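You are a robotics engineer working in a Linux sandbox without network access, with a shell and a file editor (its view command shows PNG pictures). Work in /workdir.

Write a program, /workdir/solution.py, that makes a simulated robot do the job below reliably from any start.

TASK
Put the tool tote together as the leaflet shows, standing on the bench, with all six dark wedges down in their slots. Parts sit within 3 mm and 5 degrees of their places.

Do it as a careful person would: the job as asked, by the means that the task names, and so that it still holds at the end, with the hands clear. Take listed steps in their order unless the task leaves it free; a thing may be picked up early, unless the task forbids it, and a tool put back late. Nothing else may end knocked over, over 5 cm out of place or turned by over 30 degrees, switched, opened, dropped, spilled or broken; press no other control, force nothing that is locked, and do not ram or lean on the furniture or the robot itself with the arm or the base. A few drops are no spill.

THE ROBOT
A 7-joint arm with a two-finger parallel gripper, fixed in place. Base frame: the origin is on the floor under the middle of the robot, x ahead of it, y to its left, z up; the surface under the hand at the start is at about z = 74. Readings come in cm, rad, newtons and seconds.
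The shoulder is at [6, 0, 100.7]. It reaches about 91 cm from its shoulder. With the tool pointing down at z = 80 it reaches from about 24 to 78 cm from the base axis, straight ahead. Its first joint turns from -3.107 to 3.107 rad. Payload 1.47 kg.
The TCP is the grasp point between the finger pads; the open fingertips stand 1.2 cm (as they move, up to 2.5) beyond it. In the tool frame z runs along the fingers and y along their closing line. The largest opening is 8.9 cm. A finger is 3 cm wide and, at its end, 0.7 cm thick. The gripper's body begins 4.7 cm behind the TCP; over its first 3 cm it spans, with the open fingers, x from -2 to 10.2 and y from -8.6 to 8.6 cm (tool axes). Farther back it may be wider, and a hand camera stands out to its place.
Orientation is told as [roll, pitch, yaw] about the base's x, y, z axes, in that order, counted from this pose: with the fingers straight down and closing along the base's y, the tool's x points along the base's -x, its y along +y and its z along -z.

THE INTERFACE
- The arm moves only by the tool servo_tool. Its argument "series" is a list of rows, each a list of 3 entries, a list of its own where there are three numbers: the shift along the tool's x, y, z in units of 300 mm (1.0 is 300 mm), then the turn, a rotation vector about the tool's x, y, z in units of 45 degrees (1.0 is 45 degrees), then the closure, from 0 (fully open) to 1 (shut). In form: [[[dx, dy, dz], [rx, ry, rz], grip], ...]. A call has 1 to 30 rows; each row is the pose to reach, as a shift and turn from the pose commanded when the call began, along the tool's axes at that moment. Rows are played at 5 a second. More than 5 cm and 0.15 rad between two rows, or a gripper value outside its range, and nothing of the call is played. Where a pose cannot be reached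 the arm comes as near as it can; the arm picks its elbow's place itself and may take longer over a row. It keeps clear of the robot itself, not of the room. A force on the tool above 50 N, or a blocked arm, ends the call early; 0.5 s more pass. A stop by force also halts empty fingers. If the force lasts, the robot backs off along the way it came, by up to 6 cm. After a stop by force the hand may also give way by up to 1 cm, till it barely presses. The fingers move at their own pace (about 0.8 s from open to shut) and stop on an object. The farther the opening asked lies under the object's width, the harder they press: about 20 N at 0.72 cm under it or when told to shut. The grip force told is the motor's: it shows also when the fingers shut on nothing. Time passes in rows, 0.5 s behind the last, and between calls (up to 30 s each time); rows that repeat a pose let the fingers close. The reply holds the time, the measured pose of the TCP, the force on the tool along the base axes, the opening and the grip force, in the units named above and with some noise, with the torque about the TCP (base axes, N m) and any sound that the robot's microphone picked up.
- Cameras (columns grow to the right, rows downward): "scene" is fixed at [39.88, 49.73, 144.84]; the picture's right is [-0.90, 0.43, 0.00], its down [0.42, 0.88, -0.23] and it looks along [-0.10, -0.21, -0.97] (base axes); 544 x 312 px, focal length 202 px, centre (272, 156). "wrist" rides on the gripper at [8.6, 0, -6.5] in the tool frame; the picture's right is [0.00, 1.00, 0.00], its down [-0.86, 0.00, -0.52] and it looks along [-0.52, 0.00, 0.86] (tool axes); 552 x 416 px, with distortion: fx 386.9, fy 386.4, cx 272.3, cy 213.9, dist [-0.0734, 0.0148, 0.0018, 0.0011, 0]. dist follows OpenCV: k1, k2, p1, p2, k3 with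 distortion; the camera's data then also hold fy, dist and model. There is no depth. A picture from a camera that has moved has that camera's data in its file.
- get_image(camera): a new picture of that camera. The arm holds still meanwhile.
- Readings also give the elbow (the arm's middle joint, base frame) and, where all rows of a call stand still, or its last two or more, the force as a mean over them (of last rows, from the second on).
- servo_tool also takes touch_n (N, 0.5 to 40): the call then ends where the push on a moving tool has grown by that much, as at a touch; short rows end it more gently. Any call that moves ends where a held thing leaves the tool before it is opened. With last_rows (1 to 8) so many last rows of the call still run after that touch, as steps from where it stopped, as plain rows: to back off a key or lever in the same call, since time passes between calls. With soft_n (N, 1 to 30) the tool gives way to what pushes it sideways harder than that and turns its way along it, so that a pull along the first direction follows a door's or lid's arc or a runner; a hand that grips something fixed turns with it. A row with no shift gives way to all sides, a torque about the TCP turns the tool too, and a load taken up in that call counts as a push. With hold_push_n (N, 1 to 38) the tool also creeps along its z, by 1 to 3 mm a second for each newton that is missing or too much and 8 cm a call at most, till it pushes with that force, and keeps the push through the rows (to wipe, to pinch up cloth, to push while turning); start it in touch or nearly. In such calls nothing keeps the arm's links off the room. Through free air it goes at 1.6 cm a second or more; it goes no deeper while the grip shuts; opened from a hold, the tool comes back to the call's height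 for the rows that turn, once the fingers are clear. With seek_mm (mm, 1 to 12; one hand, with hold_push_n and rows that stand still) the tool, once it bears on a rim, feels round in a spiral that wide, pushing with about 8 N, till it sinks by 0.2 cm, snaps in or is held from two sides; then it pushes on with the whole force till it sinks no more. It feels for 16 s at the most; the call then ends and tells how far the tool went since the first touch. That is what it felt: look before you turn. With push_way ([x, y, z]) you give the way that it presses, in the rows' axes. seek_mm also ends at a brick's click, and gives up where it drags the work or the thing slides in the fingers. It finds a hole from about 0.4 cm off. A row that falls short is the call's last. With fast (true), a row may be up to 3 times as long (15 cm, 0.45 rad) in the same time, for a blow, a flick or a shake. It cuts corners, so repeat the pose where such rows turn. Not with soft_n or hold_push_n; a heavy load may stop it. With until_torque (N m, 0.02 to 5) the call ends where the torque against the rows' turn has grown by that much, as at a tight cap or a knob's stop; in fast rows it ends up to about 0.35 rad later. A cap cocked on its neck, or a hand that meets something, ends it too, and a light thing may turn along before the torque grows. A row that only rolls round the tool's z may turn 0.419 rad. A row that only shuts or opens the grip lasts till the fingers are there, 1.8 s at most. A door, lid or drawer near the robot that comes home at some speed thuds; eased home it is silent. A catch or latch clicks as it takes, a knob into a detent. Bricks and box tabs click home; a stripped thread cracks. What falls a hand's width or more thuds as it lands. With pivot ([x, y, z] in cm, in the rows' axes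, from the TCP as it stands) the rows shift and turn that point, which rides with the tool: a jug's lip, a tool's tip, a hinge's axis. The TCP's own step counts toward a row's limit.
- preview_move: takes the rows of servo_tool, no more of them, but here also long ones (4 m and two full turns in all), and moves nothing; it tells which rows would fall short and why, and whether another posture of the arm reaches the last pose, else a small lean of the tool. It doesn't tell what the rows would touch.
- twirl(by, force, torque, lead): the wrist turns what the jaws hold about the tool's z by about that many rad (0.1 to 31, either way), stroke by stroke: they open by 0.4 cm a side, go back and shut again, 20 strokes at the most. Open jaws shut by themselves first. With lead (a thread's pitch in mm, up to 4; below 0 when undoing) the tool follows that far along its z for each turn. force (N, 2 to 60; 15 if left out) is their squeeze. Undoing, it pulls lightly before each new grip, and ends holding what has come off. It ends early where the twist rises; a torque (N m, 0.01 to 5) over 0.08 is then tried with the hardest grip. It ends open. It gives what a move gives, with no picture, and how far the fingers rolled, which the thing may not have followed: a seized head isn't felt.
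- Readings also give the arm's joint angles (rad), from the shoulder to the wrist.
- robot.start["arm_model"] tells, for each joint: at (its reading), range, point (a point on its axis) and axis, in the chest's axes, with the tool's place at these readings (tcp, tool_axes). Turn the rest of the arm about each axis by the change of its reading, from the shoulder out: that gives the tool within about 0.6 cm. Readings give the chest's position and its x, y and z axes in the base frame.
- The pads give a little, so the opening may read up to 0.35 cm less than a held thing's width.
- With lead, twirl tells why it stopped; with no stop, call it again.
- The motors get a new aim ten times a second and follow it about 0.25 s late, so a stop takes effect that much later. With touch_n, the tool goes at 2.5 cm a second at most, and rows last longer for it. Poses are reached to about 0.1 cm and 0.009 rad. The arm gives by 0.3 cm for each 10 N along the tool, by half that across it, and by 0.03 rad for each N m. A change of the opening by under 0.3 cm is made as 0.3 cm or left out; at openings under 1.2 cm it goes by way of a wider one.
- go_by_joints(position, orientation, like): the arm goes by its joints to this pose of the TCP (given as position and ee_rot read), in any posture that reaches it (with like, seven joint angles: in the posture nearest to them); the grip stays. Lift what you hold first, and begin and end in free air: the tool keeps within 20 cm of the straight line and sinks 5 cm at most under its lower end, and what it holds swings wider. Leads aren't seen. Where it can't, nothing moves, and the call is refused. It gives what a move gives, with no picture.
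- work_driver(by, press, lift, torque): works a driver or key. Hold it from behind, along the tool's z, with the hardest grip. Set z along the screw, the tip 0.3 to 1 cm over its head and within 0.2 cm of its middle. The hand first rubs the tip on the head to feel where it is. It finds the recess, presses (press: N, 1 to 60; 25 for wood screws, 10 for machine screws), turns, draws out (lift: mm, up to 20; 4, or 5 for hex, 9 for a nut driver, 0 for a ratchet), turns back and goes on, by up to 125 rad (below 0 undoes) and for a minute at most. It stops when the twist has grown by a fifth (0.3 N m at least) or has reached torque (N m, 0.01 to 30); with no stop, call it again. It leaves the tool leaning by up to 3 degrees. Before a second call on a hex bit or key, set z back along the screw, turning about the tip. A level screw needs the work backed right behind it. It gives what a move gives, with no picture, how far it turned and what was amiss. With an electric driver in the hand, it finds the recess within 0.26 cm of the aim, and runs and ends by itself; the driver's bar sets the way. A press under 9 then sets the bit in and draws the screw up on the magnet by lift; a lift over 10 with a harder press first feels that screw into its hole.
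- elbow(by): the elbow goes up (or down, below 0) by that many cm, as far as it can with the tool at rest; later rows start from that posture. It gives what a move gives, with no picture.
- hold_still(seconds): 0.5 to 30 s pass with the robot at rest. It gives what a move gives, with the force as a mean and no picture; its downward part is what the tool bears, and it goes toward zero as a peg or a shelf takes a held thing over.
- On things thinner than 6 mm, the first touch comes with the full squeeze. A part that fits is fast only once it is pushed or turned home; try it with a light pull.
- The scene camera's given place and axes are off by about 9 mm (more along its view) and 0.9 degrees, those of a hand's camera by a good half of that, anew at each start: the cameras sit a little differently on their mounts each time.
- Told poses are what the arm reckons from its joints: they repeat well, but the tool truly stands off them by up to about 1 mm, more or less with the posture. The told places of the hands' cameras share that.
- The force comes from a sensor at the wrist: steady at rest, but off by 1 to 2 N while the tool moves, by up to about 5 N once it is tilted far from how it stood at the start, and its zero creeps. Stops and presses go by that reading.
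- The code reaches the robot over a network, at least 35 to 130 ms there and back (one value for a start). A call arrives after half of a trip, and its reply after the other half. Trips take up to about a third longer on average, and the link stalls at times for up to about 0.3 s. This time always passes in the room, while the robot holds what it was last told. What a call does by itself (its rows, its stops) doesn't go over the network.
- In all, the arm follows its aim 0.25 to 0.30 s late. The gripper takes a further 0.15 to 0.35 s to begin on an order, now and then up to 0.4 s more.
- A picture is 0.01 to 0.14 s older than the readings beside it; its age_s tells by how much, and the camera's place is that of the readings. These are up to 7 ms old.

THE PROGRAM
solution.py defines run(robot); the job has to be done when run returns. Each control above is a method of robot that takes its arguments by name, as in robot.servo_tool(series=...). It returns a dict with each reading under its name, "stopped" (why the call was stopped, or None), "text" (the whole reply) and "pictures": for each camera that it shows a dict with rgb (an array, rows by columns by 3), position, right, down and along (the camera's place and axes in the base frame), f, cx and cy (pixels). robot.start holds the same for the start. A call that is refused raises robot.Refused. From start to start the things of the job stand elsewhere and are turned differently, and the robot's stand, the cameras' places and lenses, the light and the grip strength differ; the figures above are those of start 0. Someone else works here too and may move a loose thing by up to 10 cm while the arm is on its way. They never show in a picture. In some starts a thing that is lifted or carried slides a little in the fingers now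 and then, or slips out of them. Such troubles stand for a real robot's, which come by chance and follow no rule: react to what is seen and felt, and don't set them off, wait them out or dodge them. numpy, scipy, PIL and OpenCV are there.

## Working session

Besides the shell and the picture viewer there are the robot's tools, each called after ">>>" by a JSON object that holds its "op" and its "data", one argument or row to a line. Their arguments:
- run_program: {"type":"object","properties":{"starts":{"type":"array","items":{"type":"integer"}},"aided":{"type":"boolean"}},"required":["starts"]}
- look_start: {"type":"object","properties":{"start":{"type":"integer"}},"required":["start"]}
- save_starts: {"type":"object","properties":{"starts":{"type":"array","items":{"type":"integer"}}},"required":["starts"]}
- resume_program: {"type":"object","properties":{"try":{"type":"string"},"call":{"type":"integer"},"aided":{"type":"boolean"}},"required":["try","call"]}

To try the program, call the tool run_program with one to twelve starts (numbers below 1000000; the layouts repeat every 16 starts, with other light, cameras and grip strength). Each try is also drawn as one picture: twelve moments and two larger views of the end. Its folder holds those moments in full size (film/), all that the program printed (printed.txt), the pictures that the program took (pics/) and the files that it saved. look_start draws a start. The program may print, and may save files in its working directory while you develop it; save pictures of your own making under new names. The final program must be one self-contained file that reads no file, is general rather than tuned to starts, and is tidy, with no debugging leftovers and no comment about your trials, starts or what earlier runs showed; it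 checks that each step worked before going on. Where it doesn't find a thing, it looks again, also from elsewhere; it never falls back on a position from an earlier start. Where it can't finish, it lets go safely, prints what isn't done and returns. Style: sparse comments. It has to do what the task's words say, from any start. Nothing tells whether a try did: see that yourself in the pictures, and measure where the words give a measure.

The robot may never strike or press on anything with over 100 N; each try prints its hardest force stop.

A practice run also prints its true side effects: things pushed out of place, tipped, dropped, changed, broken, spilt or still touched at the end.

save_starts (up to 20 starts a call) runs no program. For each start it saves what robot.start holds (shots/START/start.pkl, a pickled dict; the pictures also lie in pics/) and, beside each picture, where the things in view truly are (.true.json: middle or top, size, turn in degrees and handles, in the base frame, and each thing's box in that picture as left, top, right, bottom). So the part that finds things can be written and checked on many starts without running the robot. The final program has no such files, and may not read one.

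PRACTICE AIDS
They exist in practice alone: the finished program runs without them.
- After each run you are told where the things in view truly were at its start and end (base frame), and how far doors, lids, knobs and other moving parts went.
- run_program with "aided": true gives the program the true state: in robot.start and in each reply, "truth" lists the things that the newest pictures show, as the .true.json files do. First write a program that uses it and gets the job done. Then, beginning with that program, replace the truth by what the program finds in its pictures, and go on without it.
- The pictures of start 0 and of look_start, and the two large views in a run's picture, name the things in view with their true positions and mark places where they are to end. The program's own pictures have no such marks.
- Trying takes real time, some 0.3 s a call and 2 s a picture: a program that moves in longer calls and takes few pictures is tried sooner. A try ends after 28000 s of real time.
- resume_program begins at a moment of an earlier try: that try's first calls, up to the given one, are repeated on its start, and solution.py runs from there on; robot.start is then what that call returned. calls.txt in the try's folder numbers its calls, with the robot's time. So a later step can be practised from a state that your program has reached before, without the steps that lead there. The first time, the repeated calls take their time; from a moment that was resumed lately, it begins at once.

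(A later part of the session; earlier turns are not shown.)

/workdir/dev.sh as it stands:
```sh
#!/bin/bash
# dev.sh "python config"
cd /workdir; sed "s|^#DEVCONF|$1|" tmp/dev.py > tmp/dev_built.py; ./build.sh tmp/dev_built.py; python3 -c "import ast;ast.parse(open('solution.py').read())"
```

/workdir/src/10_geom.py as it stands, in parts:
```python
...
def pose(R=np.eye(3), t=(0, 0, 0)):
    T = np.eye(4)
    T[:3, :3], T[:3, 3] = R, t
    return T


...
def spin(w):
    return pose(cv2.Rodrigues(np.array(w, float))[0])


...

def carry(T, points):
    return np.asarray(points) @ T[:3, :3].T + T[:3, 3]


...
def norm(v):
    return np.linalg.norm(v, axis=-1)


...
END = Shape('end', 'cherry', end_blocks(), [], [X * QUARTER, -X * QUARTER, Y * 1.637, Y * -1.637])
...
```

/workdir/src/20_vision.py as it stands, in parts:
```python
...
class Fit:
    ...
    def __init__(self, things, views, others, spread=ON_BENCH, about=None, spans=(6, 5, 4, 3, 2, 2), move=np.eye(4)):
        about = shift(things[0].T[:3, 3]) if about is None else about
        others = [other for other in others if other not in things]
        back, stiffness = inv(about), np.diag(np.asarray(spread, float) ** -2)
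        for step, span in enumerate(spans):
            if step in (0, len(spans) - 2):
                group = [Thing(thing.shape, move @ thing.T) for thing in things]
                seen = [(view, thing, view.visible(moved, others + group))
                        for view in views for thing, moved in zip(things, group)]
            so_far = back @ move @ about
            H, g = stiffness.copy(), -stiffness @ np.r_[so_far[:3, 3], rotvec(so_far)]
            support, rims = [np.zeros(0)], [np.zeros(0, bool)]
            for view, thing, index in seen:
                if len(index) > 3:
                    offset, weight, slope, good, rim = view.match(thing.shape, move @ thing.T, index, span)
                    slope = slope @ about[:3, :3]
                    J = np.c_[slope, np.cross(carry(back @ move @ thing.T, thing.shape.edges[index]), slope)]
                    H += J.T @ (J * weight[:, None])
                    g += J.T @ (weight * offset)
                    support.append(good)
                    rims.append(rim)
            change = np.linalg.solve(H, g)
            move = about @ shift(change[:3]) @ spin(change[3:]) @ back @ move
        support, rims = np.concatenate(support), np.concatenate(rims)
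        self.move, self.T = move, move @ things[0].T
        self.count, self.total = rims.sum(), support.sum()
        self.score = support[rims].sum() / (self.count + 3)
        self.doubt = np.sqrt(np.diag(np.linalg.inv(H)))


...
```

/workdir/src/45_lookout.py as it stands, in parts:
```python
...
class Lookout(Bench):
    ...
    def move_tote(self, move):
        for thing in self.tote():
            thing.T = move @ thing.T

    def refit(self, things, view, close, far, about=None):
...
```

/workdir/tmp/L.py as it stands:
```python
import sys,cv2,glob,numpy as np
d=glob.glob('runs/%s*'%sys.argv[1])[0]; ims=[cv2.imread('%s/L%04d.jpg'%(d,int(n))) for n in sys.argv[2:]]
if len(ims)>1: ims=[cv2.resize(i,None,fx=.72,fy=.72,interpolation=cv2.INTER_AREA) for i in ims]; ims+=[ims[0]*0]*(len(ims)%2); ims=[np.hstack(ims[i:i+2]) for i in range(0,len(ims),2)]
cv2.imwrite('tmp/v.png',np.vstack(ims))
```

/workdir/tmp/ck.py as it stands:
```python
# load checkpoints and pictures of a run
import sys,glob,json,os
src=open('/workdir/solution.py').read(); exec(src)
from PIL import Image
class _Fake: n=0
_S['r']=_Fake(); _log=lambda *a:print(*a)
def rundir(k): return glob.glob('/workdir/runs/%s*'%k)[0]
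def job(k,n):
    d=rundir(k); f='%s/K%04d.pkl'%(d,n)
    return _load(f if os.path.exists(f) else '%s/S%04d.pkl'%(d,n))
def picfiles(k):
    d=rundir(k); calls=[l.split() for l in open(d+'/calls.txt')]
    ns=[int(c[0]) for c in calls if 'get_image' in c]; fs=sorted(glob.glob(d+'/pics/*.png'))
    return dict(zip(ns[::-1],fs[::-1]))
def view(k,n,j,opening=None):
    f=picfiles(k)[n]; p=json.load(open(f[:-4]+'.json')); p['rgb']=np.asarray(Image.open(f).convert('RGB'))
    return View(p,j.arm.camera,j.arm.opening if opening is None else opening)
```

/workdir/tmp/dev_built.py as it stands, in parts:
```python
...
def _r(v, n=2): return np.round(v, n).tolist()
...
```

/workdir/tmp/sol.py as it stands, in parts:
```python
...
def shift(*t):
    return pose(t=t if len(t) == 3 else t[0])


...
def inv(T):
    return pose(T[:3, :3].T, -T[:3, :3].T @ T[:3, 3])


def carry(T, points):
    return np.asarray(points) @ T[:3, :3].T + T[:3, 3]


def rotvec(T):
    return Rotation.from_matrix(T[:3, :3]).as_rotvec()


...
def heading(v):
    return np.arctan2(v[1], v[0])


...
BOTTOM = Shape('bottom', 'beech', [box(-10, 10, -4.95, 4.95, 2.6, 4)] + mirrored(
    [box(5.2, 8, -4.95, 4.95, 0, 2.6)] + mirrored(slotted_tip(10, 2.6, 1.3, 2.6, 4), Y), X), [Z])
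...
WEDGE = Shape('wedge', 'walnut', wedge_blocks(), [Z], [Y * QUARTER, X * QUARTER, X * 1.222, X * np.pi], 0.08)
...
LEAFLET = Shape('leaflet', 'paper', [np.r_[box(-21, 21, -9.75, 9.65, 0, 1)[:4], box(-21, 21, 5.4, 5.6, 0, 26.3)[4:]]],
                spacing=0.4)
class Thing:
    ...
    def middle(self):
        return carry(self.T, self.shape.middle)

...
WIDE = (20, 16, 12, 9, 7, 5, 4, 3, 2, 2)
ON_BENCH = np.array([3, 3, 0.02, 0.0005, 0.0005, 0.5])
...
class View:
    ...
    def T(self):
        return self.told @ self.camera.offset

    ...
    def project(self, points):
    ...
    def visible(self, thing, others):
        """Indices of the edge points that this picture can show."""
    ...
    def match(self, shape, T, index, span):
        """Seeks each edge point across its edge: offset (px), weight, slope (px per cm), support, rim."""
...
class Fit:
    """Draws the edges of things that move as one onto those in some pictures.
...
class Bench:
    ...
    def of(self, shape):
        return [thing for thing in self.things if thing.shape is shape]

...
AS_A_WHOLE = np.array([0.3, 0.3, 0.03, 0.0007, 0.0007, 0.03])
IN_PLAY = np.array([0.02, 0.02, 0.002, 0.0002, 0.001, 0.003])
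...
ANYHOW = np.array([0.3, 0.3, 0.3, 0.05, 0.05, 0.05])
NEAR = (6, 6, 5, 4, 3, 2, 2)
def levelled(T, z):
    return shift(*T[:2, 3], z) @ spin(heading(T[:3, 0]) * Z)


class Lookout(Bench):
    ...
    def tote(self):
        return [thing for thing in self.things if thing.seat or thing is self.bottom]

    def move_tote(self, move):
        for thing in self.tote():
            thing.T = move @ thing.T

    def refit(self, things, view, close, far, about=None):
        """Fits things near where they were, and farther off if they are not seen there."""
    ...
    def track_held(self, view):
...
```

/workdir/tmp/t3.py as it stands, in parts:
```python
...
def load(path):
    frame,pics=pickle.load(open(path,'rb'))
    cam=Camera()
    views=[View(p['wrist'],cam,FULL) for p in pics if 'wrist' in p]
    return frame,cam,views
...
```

View /workdir/tmp/v.png

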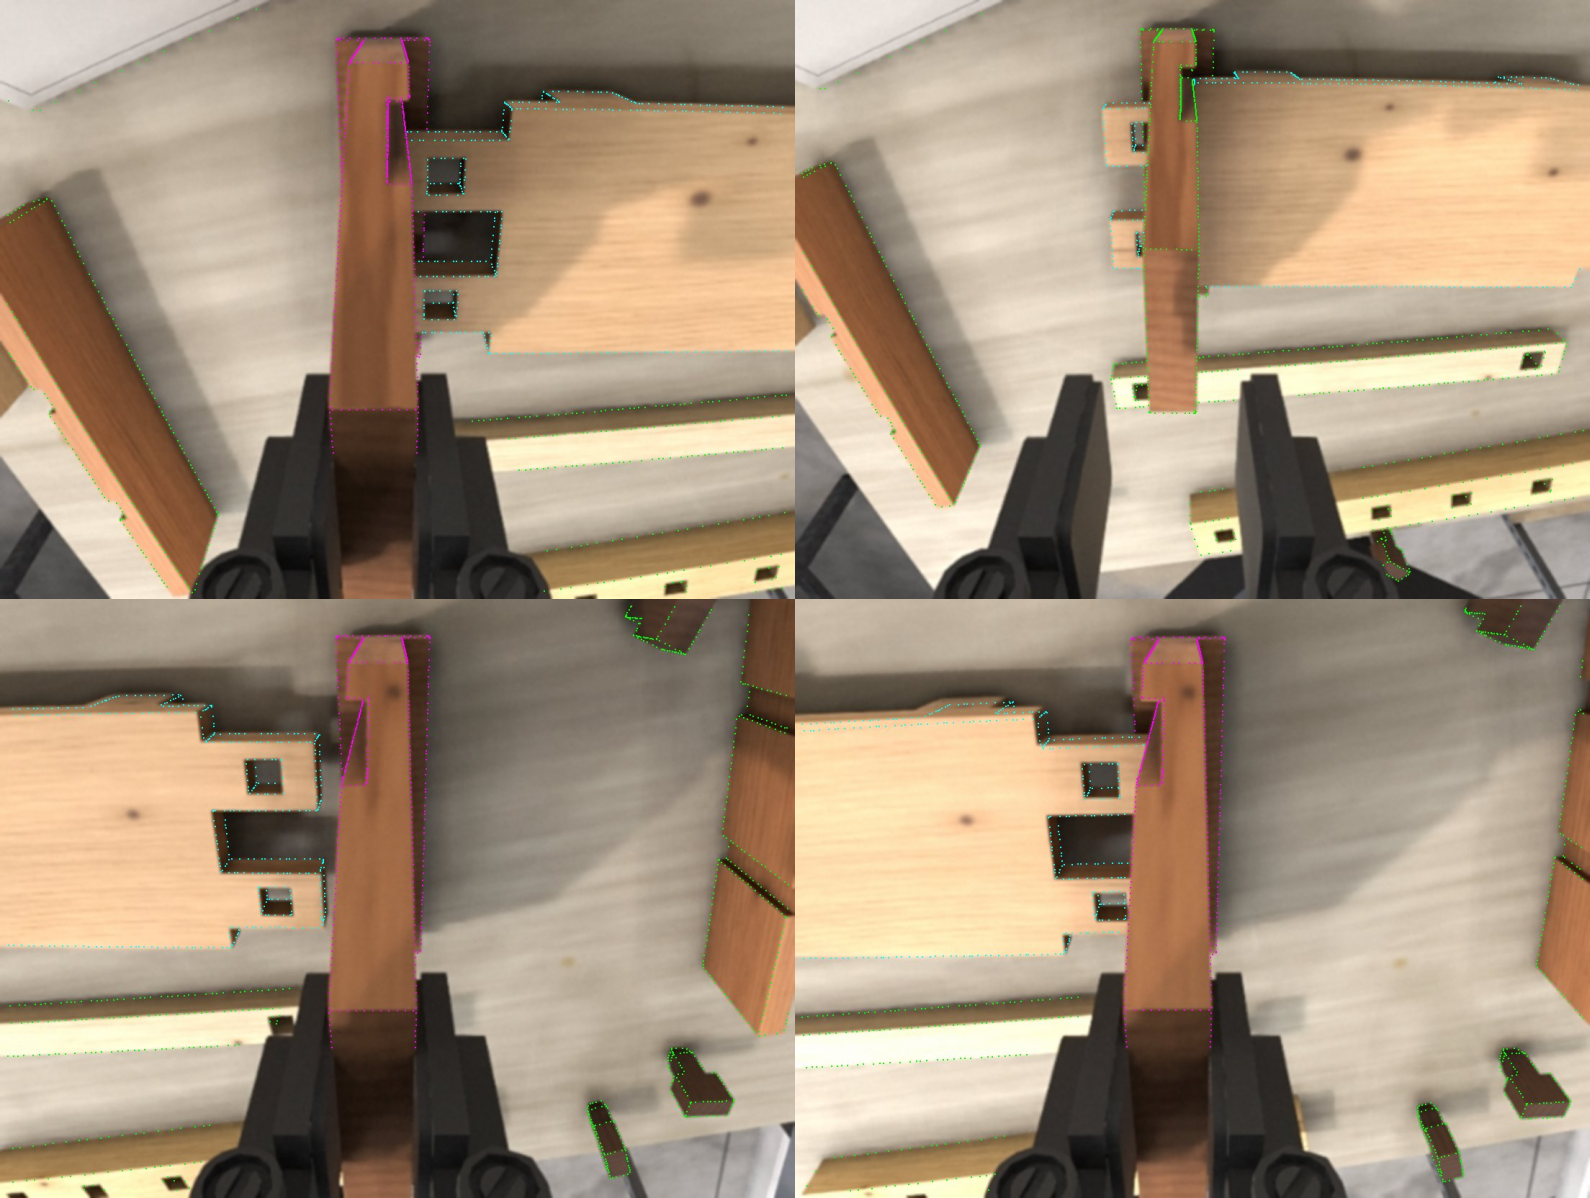

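```bash
cd /workdir; cat > tmp/t14.py <<'E'
exec(open('tmp/ck.py').read())
for n0,n in ((59,65),(99,102),(102,104),(104,107),(107,109),(109,113)):
    j=job('017',n0); j2=job('017',n); v=view('017',n,j2); j.held=None
    others=[t for t in j2.things if t.shape is not BOTTOM and not t.seat]
    b=j.bottom
    print(n,'before',_r(b.T[:3,3]),_r(heading(b.T[:3,0]),3),'after',_r(j2.bottom.T[:3,3]),_r(heading(j2.bottom.T[:3,0]),3))
    for name,sp,spans,mv in (('near',AS_A_WHOLE,NEAR,np.eye(4)),('wide',ON_BENCH,WIDE,np.eye(4)),('y+',AS_A_WHOLE,NEAR,shift(b.T[:3,1]*.2)),('y-',AS_A_WHOLE,NEAR,shift(-b.T[:3,1]*.2)),('free',ANYHOW,NEAR,np.eye(4))):
        f=Fit([b],[v],others,sp,None,spans,mv); o=inv(b.T)@f.T
        print('    ',name,_r(f.score),f.count,_r(f.total),_r(o[:3,3]),_r(rotvec(o),3))
print([(t.shape.name,_r(t.middle,1)) for t in j.things])
E
python3 tmp/t14.py; python3 tmp/L.py 017 104 107 117 122
```

```text
65 before [45.0, 37.11, 73.89] 2.149 after [44.98, 37.11, 73.89] 2.149
     near 0.91 110 315.52 [0.0, 0.02, -0.0] [-0.0, 0.0, -0.001]
     wide 0.92 110 315.5 [0.0, 0.02, -0.0] [-0.0, 0.0, -0.001]
     y+ 0.91 110 314.86 [0.01, 0.02, -0.0] [-0.0, 0.0, -0.001]
     y- 0.2 110 141.42 [0.01, -0.25, -0.0] [0.0, 0.0, 0.002]
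     free 0.92 110 319.22 [0.01, -0.02, 0.04] [-0.007, 0.001, -0.0]
102 before [45.05, 36.92, 73.89] 2.147 after [45.03, 36.92, 73.89] 2.148
     near 0.94 119 265.87 [-0.01, 0.02, -0.0] [-0.0, -0.0, 0.0]
     wide 0.94 119 266.63 [-0.01, 0.02, -0.0] [-0.0, -0.0, 0.0]
     y+ 0.94 119 266.39 [-0.01, 0.02, -0.0] [-0.0, -0.0, 0.0]
     y- 0.6 118 183.4 [-0.01, -0.11, 0.01] [0.0, -0.0, 0.01]
     free 0.95 119 270.56 [-0.0, -0.02, 0.02] [-0.01, -0.002, -0.001]
104 before [45.03, 36.92, 73.89] 2.148 after [45.04, 36.8, 73.9] 2.152
     near 0.85 61 153.16 [-0.07, 0.04, -0.0] [-0.0, -0.0, 0.001]
     wide 0.85 61 153.34 [-0.07, 0.04, -0.0] [-0.0, -0.0, 0.002]
     y+ 0.85 61 153.59 [-0.07, 0.04, -0.0] [-0.0, -0.0, 0.002]
     y- 0.85 61 153.59 [-0.07, 0.03, -0.0] [-0.0, -0.0, 0.001]
     free 0.86 61 156.1 [0.04, 0.06, 0.0] [0.0, -0.011, 0.001]
107 before [45.04, 36.8, 73.9] 2.152 after [45.04, 36.8, 73.9] 2.156
     near 0.83 32 94.64 [0.0, -0.05, -0.0] [-0.0, -0.0, -0.002]
     wide 0.83 32 94.49 [0.0, -0.06, -0.0] [-0.0, -0.0, -0.002]
     y+ 0.83 32 94.46 [0.0, -0.05, -0.0] [-0.0, -0.0, -0.002]
     y- 0.83 32 94.59 [0.0, -0.05, -0.0] [-0.0, -0.0, -0.002]
     free 0.83 32 94.04 [0.04, -0.09, 0.11] [-0.005, -0.008, -0.004]
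109 before [45.04, 36.8, 73.9] 2.156 after [45.18, 36.75, 73.94] 2.148
     near 0.79 121 284.64 [-0.04, -0.06, 0.05] [0.0, 0.0, -0.006]
     wide 0.77 121 275.18 [-0.03, -0.05, 0.02] [0.0, 0.0, -0.006]
     y+ 0.8 121 282.45 [-0.04, -0.05, 0.05] [0.0, 0.0, -0.006]
     y- 0.76 121 286.21 [-0.04, -0.06, 0.05] [0.0, 0.0, -0.006]
     free 0.9 122 312.63 [-0.08, -0.15, 0.21] [-0.01, 0.002, -0.006]
113 before [45.18, 36.75, 73.94] 2.148 after [45.07, 36.46, 73.91] 2.166
     near 0.55 101 209.24 [0.01, -0.02, 0.03] [0.0, 0.0, -0.002]
     wide 0.51 101 197.95 [0.03, -0.02, 0.01] [0.0, 0.0, -0.002]
     y+ 0.78 101 189.47 [-0.02, 0.12, 0.02] [0.0, 0.0, 0.01]
     y- 0.4 101 158.73 [0.06, -0.17, 0.02] [0.0, 0.0, -0.014]
     free 0.87 100 259.18 [-0.09, -0.12, 0.32] [-0.014, 0.0, 0.003]
[('bottom', [45.2, 36.8, 75.9]), ('leaflet', [55.6, 58.7, 87.1]), ('end', [54.2, 23.3, 82.7]), ('end', [39.4, 45.6, 82.0]), ('side', [64.2, 10.8, 76.6]), ('side', [21.9, 54.9, 76.6]), ('key stand', [29.2, 19.3, 75.3]), ('handle bar', [34.1, 30.9, 74.7]), ('divider', [74.2, 2.3, 75.9]), ('wedge', [66.3, 19.5, 76.0]), ('wedge', [45.0, 1.4, 76.0]), ('wedge', [44.5, 15.3, 76.0]), ('wedge', [51.0, 0.6, 76.0]), ('wedge', [14.5, 38.6, 76.0]), ('wedge', [24.0, 17.4, 76.0])]
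```

View /workdir/tmp/v.png

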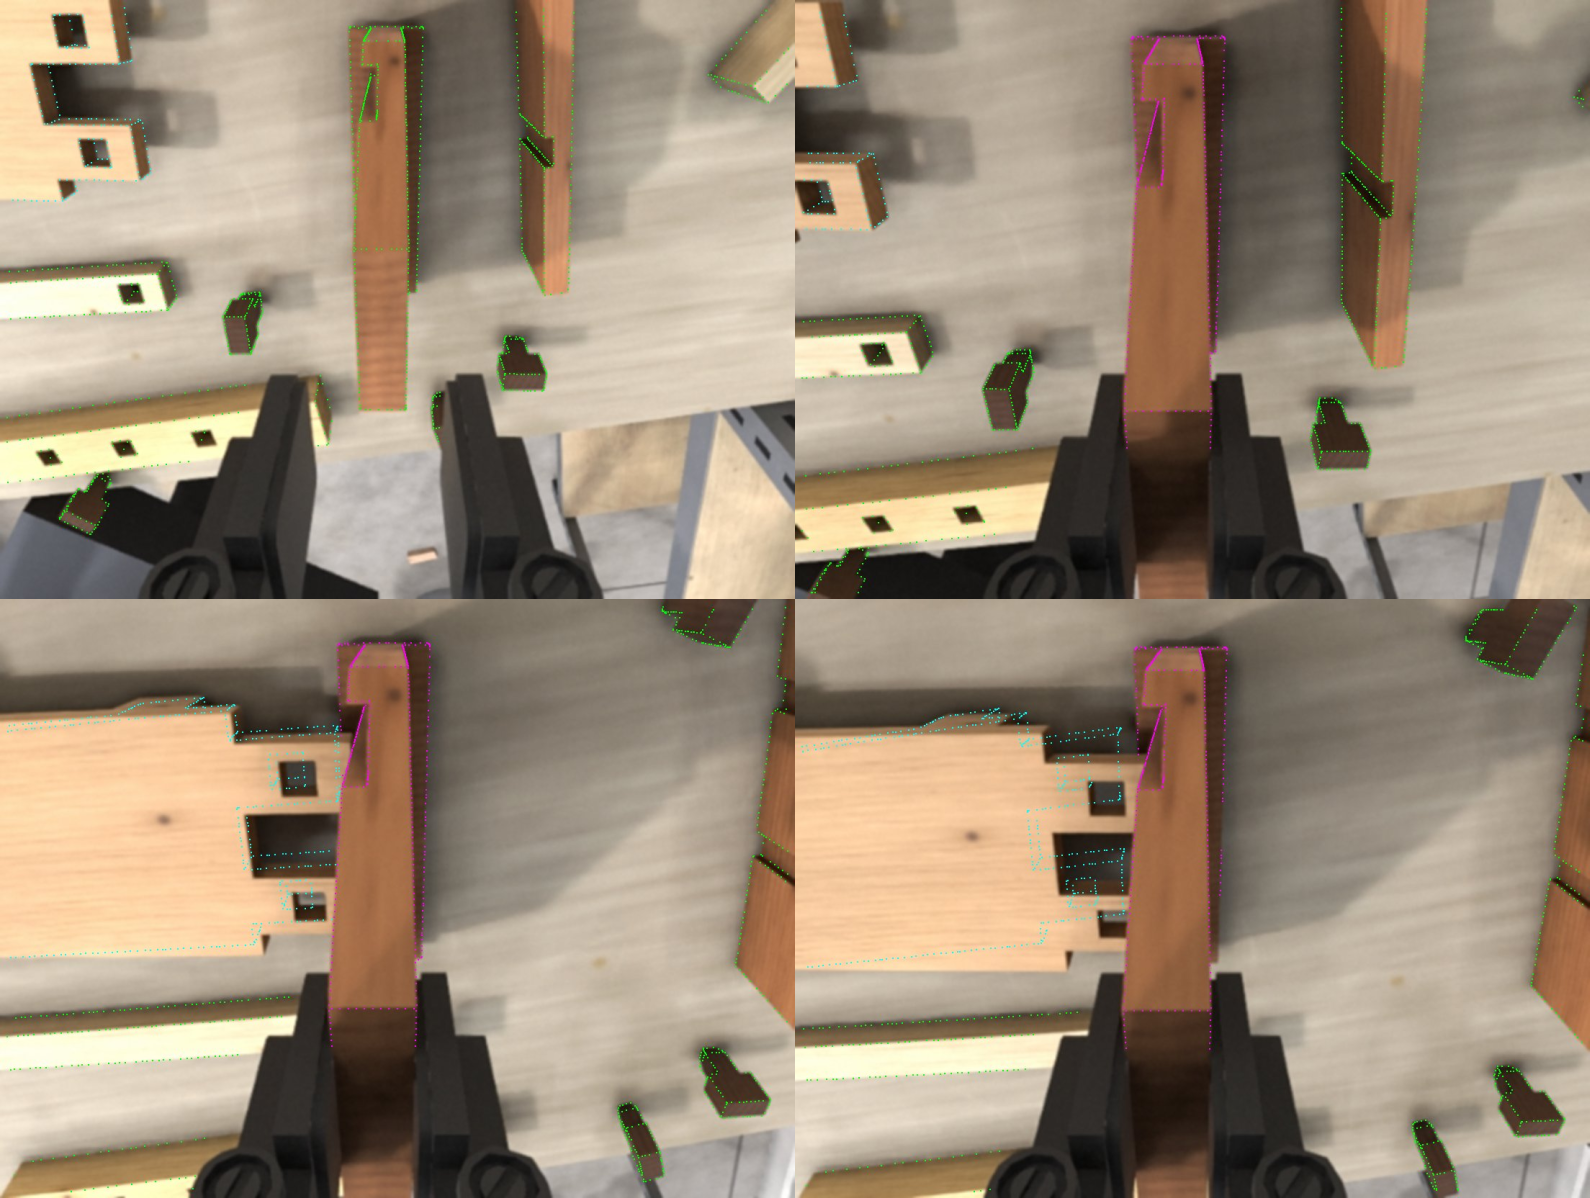

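```bash
cd /workdir; cat > tmp/t15.py <<'E'
exec(open('tmp/ck.py').read())
pf=picfiles('017')
for n in (54,57,59,65,69,77,89,99,102,104,107,109,113):
    j=job('017',n); v=view('017',n,j); p=json.load(open(pf[n][:-4]+'.json'))
    print(n,'age',p.get('age_s'),'q',_r(j.arm.joints),'tool-meas',_r((inv(j.arm.measured)@v.tool)[:3,3]),_r(rotvec(inv(j.arm.measured)@v.tool),4))
    for t in j.things:
        if t.shape in (LEAFLET,WEDGE): continue
        f=Fit([t],[v],j.things,ANYHOW*3,shift(t.middle),(4,4,3,3,2,2,2))
        if f.count>50: print('      %-10s'%t.shape.name,'H' if t is j.held else ' ',_r(f.score),f.count,'z %.2f'%(f.T[2,3]-73.9),'zmid %.2f'%(carry(f.T,t.shape.middle)[2]-t.shape.middle[2]-73.9),'up',_r(f.T[:2,2],3),'doubt',_r(f.doubt[2:5],3))
E
python3 tmp/t15.py
```

```text
54 age 0.029 q [0.91, 0.3, 0.34, 1.68, -0.11, 1.18, 0.6] tool-meas [-0.0, -0.01, 0.01] [0.0018, 0.0006, -0.0003]
      end          0.78 305 z 0.20 zmid 0.20 up [0.006, 0.003] doubt [0.043, 0.002, 0.002]
      side         0.93 90 z 0.23 zmid 0.23 up [-0.006, -0.011] doubt [0.194, 0.01, 0.01]
57 age 0.03 q [0.92, 0.36, 0.34, 1.78, -0.14, 1.02, 0.62] tool-meas [-0.0, -0.02, 0.01] [0.002, 0.0008, 0.0006]
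      end        H 0.82 306 z 0.20 zmid 0.20 up [0.004, 0.005] doubt [0.036, 0.001, 0.002]
      side         0.94 82 z 0.08 zmid 0.08 up [-0.001, -0.004] doubt [0.111, 0.011, 0.01]
59 age 0.041 q [0.82, 0.47, 0.27, 1.59, -0.14, 1.09, 0.55] tool-meas [0.01, 0.01, 0.0] [0.0007, 0.0011, -0.0014]
      bottom       0.93 113 z 0.01 zmid 0.01 up [-0.006, -0.001] doubt [0.039, 0.004, 0.004]
      end        H 0.71 306 z 0.82 zmid 0.82 up [0.009, 0.002] doubt [0.036, 0.001, 0.002]
      side         0.89 85 z 0.05 zmid 0.05 up [0.003, -0.004] doubt [0.066, 0.005, 0.005]
65 age 0.029 q [0.79, 0.45, 0.27, 1.64, -0.13, 1.06, 0.52] tool-meas [-0.01, 0.0, -0.0] [0.0016, -0.0001, -0.0]
      bottom       0.92 110 z 0.03 zmid 0.03 up [-0.007, -0.003] doubt [0.039, 0.004, 0.004]
      end        H 0.72 281 z 0.25 zmid 0.25 up [0.008, -0.001] doubt [0.036, 0.001, 0.002]
      side         0.76 69 z 0.08 zmid 0.08 up [0.001, -0.008] doubt [0.065, 0.008, 0.007]
69 age 0.022 q [0.8, 0.45, 0.27, 1.64, -0.14, 1.07, 0.52] tool-meas [-0.0, -0.03, 0.01] [0.0006, -0.0005, -0.0005]
      bottom       0.93 109 z 0.01 zmid 0.01 up [-0.008, 0.0] doubt [0.039, 0.004, 0.004]
      end        H 0.73 280 z 0.22 zmid 0.22 up [0.003, 0.011] doubt [0.037, 0.001, 0.002]
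      side         0.87 64 z 0.03 zmid 0.03 up [0.0, -0.008] doubt [0.062, 0.008, 0.007]
77 age 0.019 q [0.79, 0.45, 0.27, 1.64, -0.13, 1.07, 0.52] tool-meas [-0.0, -0.0, 0.01] [0.001, 0.0014, -0.0013]
      bottom       0.9 110 z 0.04 zmid 0.04 up [-0.007, 0.001] doubt [0.043, 0.004, 0.004]
      end        H 0.72 342 z 0.27 zmid 0.26 up [0.011, 0.009] doubt [0.031, 0.001, 0.002]
      side         0.69 69 z 0.05 zmid 0.05 up [-0.0, -0.01] doubt [0.065, 0.007, 0.006]
89 age 0.045 q [0.78, 0.43, 0.27, 1.67, -0.13, 1.05, 0.52] tool-meas [0.01, 0.01, -0.0] [0.001, 0.0007, -0.0004]
      bottom       0.91 107 z 0.03 zmid 0.03 up [-0.008, -0.003] doubt [0.038, 0.004, 0.004]
      end        H 0.7 279 z 0.21 zmid 0.21 up [0.007, 0.002] doubt [0.038, 0.001, 0.002]
      side         0.88 71 z 0.04 zmid 0.04 up [0.001, -0.007] doubt [0.06, 0.005, 0.004]
99 age 0.02 q [0.72, 0.38, 0.26, 1.74, -0.11, 1.02, 0.44] tool-meas [-0.0, 0.01, 0.02] [0.0006, 0.0006, -0.0008]
      bottom       0.93 117 z -0.00 zmid -0.00 up [-0.004, -0.003] doubt [0.028, 0.004, 0.004]
      end        H 0.74 259 z 0.22 zmid 0.22 up [0.009, -0.001] doubt [0.036, 0.001, 0.002]
102 age 0.035 q [0.72, 0.32, 0.27, 1.64, -0.1, 1.17, 0.43] tool-meas [-0.04, -0.01, -0.02] [-0.0002, 0.0015, -0.0011]
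      bottom       0.95 119 z 0.05 zmid 0.05 up [-0.008, -0.007] doubt [0.033, 0.004, 0.004]
      end          0.74 255 z 0.13 zmid 0.13 up [0.003, 0.001] doubt [0.038, 0.001, 0.002]
      side         0.9 61 z 0.06 zmid 0.06 up [0.001, -0.008] doubt [0.086, 0.007, 0.006]
      handle bar   0.91 75 z -0.01 zmid -0.01 up [0.013, 0.0] doubt [0.155, 0.02, 0.013]
104 age 0.043 q [0.23, 0.14, 0.03, 1.87, 0.0, 1.12, -0.35] tool-meas [-0.02, 0.0, 0.0] [0.0008, 0.0013, -0.0008]
      bottom       0.86 61 z 0.06 zmid 0.05 up [0.004, -0.012] doubt [0.137, 0.011, 0.011]
      end          0.84 348 z 0.25 zmid 0.25 up [0.011, 0.006] doubt [0.048, 0.002, 0.003]
      side         0.84 81 z 0.01 zmid 0.01 up [0.004, 0.005] doubt [0.186, 0.011, 0.007]
107 age 0.023 q [0.23, 0.2, 0.03, 1.97, -0.0, 0.96, -0.35] tool-meas [0.0, -0.01, -0.01] [0.0002, 0.0012, -0.0003]
      end        H 0.86 372 z 0.24 zmid 0.24 up [0.007, 0.004] doubt [0.03, 0.001, 0.002]
      side         0.87 103 z 0.14 zmid 0.14 up [-0.001, 0.0] doubt [0.113, 0.007, 0.005]
109 age 0.023 q [0.42, 0.26, 0.04, 1.88, -0.01, 0.99, -0.13] tool-meas [-0.0, -0.03, -0.01] [0.0014, -0.0007, -0.0003]
      bottom       0.9 124 z 0.35 zmid 0.33 up [-0.018, -0.004] doubt [0.046, 0.005, 0.004]
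      end        H 0.85 375 z 0.74 zmid 0.74 up [0.003, 0.001] doubt [0.03, 0.001, 0.002]
113 age 0.029 q [0.44, 0.26, 0.05, 1.9, -0.01, 0.97, -0.08] tool-meas [-0.01, -0.02, -0.0] [0.0013, 0.0003, -0.0009]
      bottom       0.82 103 z 0.04 zmid -0.01 up [-0.019, 0.026] doubt [0.078, 0.007, 0.007]
      end        H 0.85 365 z 0.24 zmid 0.24 up [0.003, -0.001] doubt [0.03, 0.001, 0.002]
```

```bash
cd /workdir; cat > tmp/t16.py <<'E'
exec(open('tmp/ck.py').read())
def resid(j,v,t,box_,scale=5):
    x0,y0,x1,y1=box_
    im=cv2.resize(np.clip(v.image[y0:y1,x0:x1,::-1]*1.0,0,255).astype(np.uint8),None,fx=scale,fy=scale,interpolation=cv2.INTER_CUBIC)
    idx=v.visible(t,j.things); off,w,sl,sup,rim=v.match(t.shape,t.T,idx,3)
    uv=v.project(carry(t.T,t.shape.edges[idx]))[0]
    for p,o,s in zip(uv,off,sup):
        q=((p-[x0,y0]+.5)*scale-.5).round().astype(int)
        cv2.circle(im,(int(q[0]),int(q[1])),1,(0,255,0) if s>.6 else (0,0,255) if o>0 else (255,0,0),-1)
    return im
if __name__=='__main__':
    j=job('017',109); v=view('017',109,j); b=j.bottom
    b.T=levelled(b.T,73.9); b.T=Fit([b],[v],j.things,ON_BENCH,None,NEAR).T; a=resid(j,v,b,(0,40,300,260),4)
    j=job('017',59); v=view('017',59,j); b=j.bottom
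    c=resid(j,v,b,(252,40,552,260),4)
    cv2.imwrite('tmp/v.png',np.vstack([a,c]))
E
python3 tmp/t16.py
```

```text
(no output)
```

View /workdir/tmp/v.png

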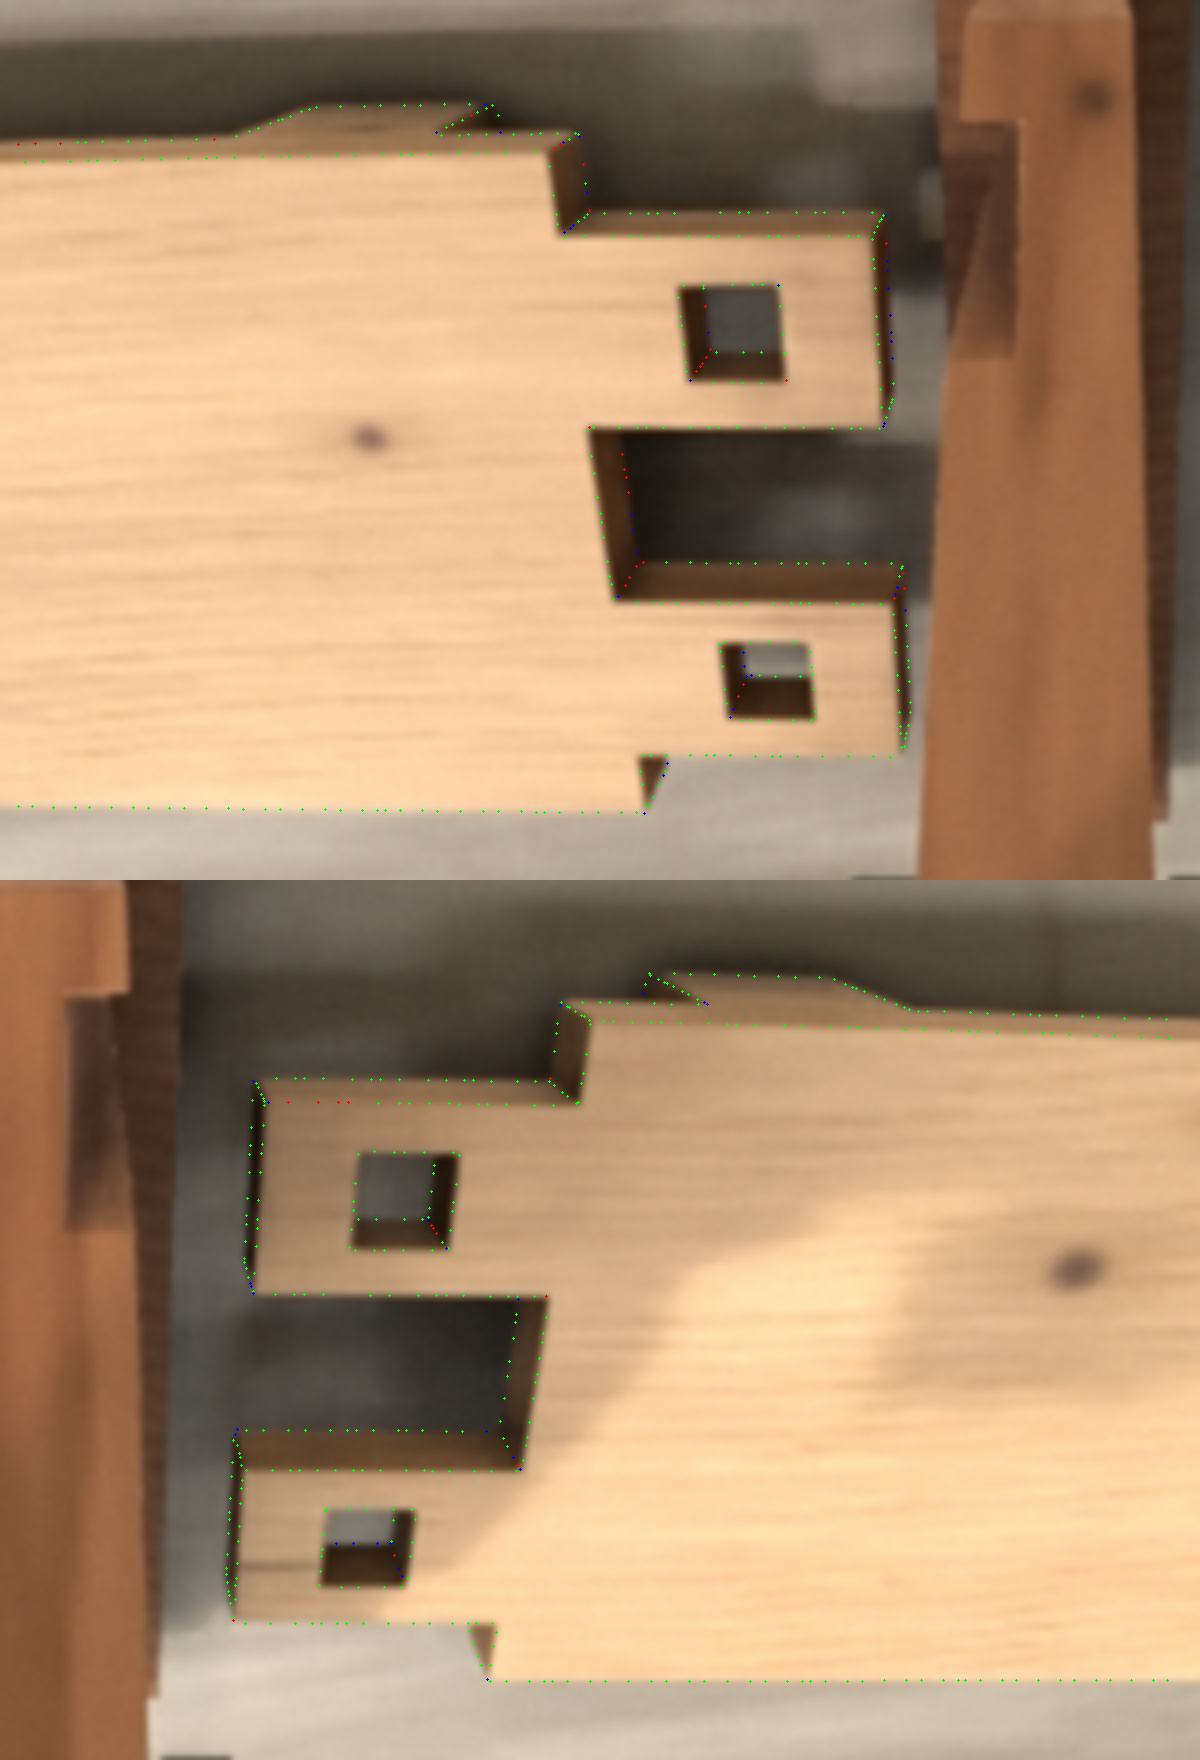

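```bash
cd /workdir; cat > tmp/t17.py <<'E'
exec(open('tmp/ck.py').read())
j=job('017',107); j2=job('017',109); v=view('017',109,j2); v.camera=j.arm.camera
j.track_held(v); b=j.bottom
print([ (t.shape.name,_r(t.T[:3,3])) for t in j.tote()])
j.move_tote(levelled(b.T,j.level)@inv(b.T)); b0=b.T
for spans in (NEAR,NEAR+(2,2),NEAR+(2,2,2,2),(6,6,6,6,5,4,3,3,2,2)):
    f=Fit(j.tote(),[v],j.things,AS_A_WHOLE,None,spans); o=inv(b0)@f.T; print(len(spans),_r(f.score),f.count,_r(f.total),_r(o[:3,3]),_r(rotvec(o),3))
f=j.refit(j.tote(),v,AS_A_WHOLE,ON_BENCH); j.move_tote(f.move)
for sp in ((4,3,2,2),(2,2),(2,2,2,2,2,2)):
    f=Fit([b],[v],j.things,IN_PLAY,b.T,sp); o=inv(b0)@f.T; print('ind',_r(f.score),f.count,_r(f.total),_r(o[:3,3]),_r(rotvec(o),3))
o=inv(b0)@j2.bottom.T; print('run',_r(o[:3,3]),_r(rotvec(o),3))
print(np.linalg.det(j2.bottom.T[:3,:3]), j2.bottom.T[:3,:3].T@j2.bottom.T[:3,:3])
print([(t.shape.name,np.linalg.det(t.T[:3,:3])) for t in j2.things], np.linalg.det(j2.hold[:3,:3]))
E
python3 tmp/t17.py
```

```text
[('bottom', [45.04, 36.8, 73.9]), ('end', [39.14, 45.7, 73.9])]
7 0.58 121 230.25 [-0.12, -0.09, 0.04] [0.0, 0.0, -0.017]
9 0.49 121 217.74 [-0.12, -0.11, 0.03] [0.0, 0.0, -0.018]
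11 0.46 121 214.76 [-0.12, -0.11, 0.02] [0.0, 0.0, -0.018]
10 0.66 121 228.36 [-0.13, -0.02, 0.04] [0.0, 0.0, -0.011]
ind 0.11 119 52.69 [-0.11, -0.09, 0.04] [0.0, 0.0, -0.017]
ind 0.04 121 65.67 [-0.12, -0.1, 0.04] [0.0, 0.0, -0.018]
ind 0.15 124 57.35 [-0.12, -0.1, 0.04] [0.0, 0.0, -0.017]
run [-0.12, -0.09, 0.04] [0.0, 0.0, -0.017]
0.9582522944261703 [[ 0.96456533  0.01724205 -0.00123578]
 [ 0.01724205  0.97805586  0.00202979]
 [-0.00123578  0.00202979  0.97365239]]
[('bottom', np.float64(0.9582522944261703)), ('leaflet', np.float64(0.9999999999999999)), ('end', np.float64(0.9999999999999938)), ('end', np.float64(0.9582522944261704)), ('side', np.float64(0.9999999999999993)), ('side', np.float64(1.0000000000000007)), ('key stand', np.float64(0.9999999999999988)), ('handle bar', np.float64(0.9999999999999993)), ('divider', np.float64(0.9999999999999999)), ('wedge', np.float64(0.9999999999999992)), ('wedge', np.float64(1.0000000000000002)), ('wedge', np.float64(0.9999999999999997)), ('wedge', np.float64(1.0)), ('wedge', np.float64(0.9999999999999996)), ('wedge', np.float64(1.0000000000000004))] 0.9999999999999934
```

```bash
cd /workdir; python3 - <<'E'
def sub(f,a,b):
    s=open(f).read(); assert a in s,(f,a); open(f,'w').write(s.replace(a,b,1))
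sub('src/10_geom.py',"""def carry(T, points):""","""def rigid(T):
    \"\"\"The pose freed of rounding errors.\"\"\"
    u, _, v = np.linalg.svd(T[:3, :3])
    return pose(u @ v, T[:3, 3])


def carry(T, points):""")
sub('src/20_vision.py',"""            move = about @ shift(change[:3]) @ spin(change[3:]) @ back @ move
""","""            move = rigid(about @ shift(change[:3]) @ spin(change[3:]) @ back @ move)
""")
sub('src/20_vision.py',"self.move, self.T = move, move @ things[0].T","self.move, self.T = move, rigid(move @ things[0].T)")
sub('src/45_lookout.py',"            thing.T = move @ thing.T\n","            thing.T = rigid(move @ thing.T)\n")
E
./dev.sh "STOP_AFTER=None"; cat > tmp/t18.py <<'E'
exec(open('tmp/t16.py').read().split("if __name__")[0])
ims=[]
for n in (57,107,102,104):
    j=job('017',n); v=view('017',n,j)
    for t in j.things: t.T=rigid(t.T)
    t=j.held or min(j.of(END),key=lambda t:norm(t.middle-v.tool[:3,3]))
    t.T=levelled(t.T,73.9); t.T=Fit([t],[v],j.things,ON_BENCH,None,NEAR).T
    ims.append(resid(j,v,t,(215,0,315,416),4))
cv2.imwrite('tmp/v.png',np.hstack(ims))
E
python3 tmp/t18.py
```

```text
(no output)
```

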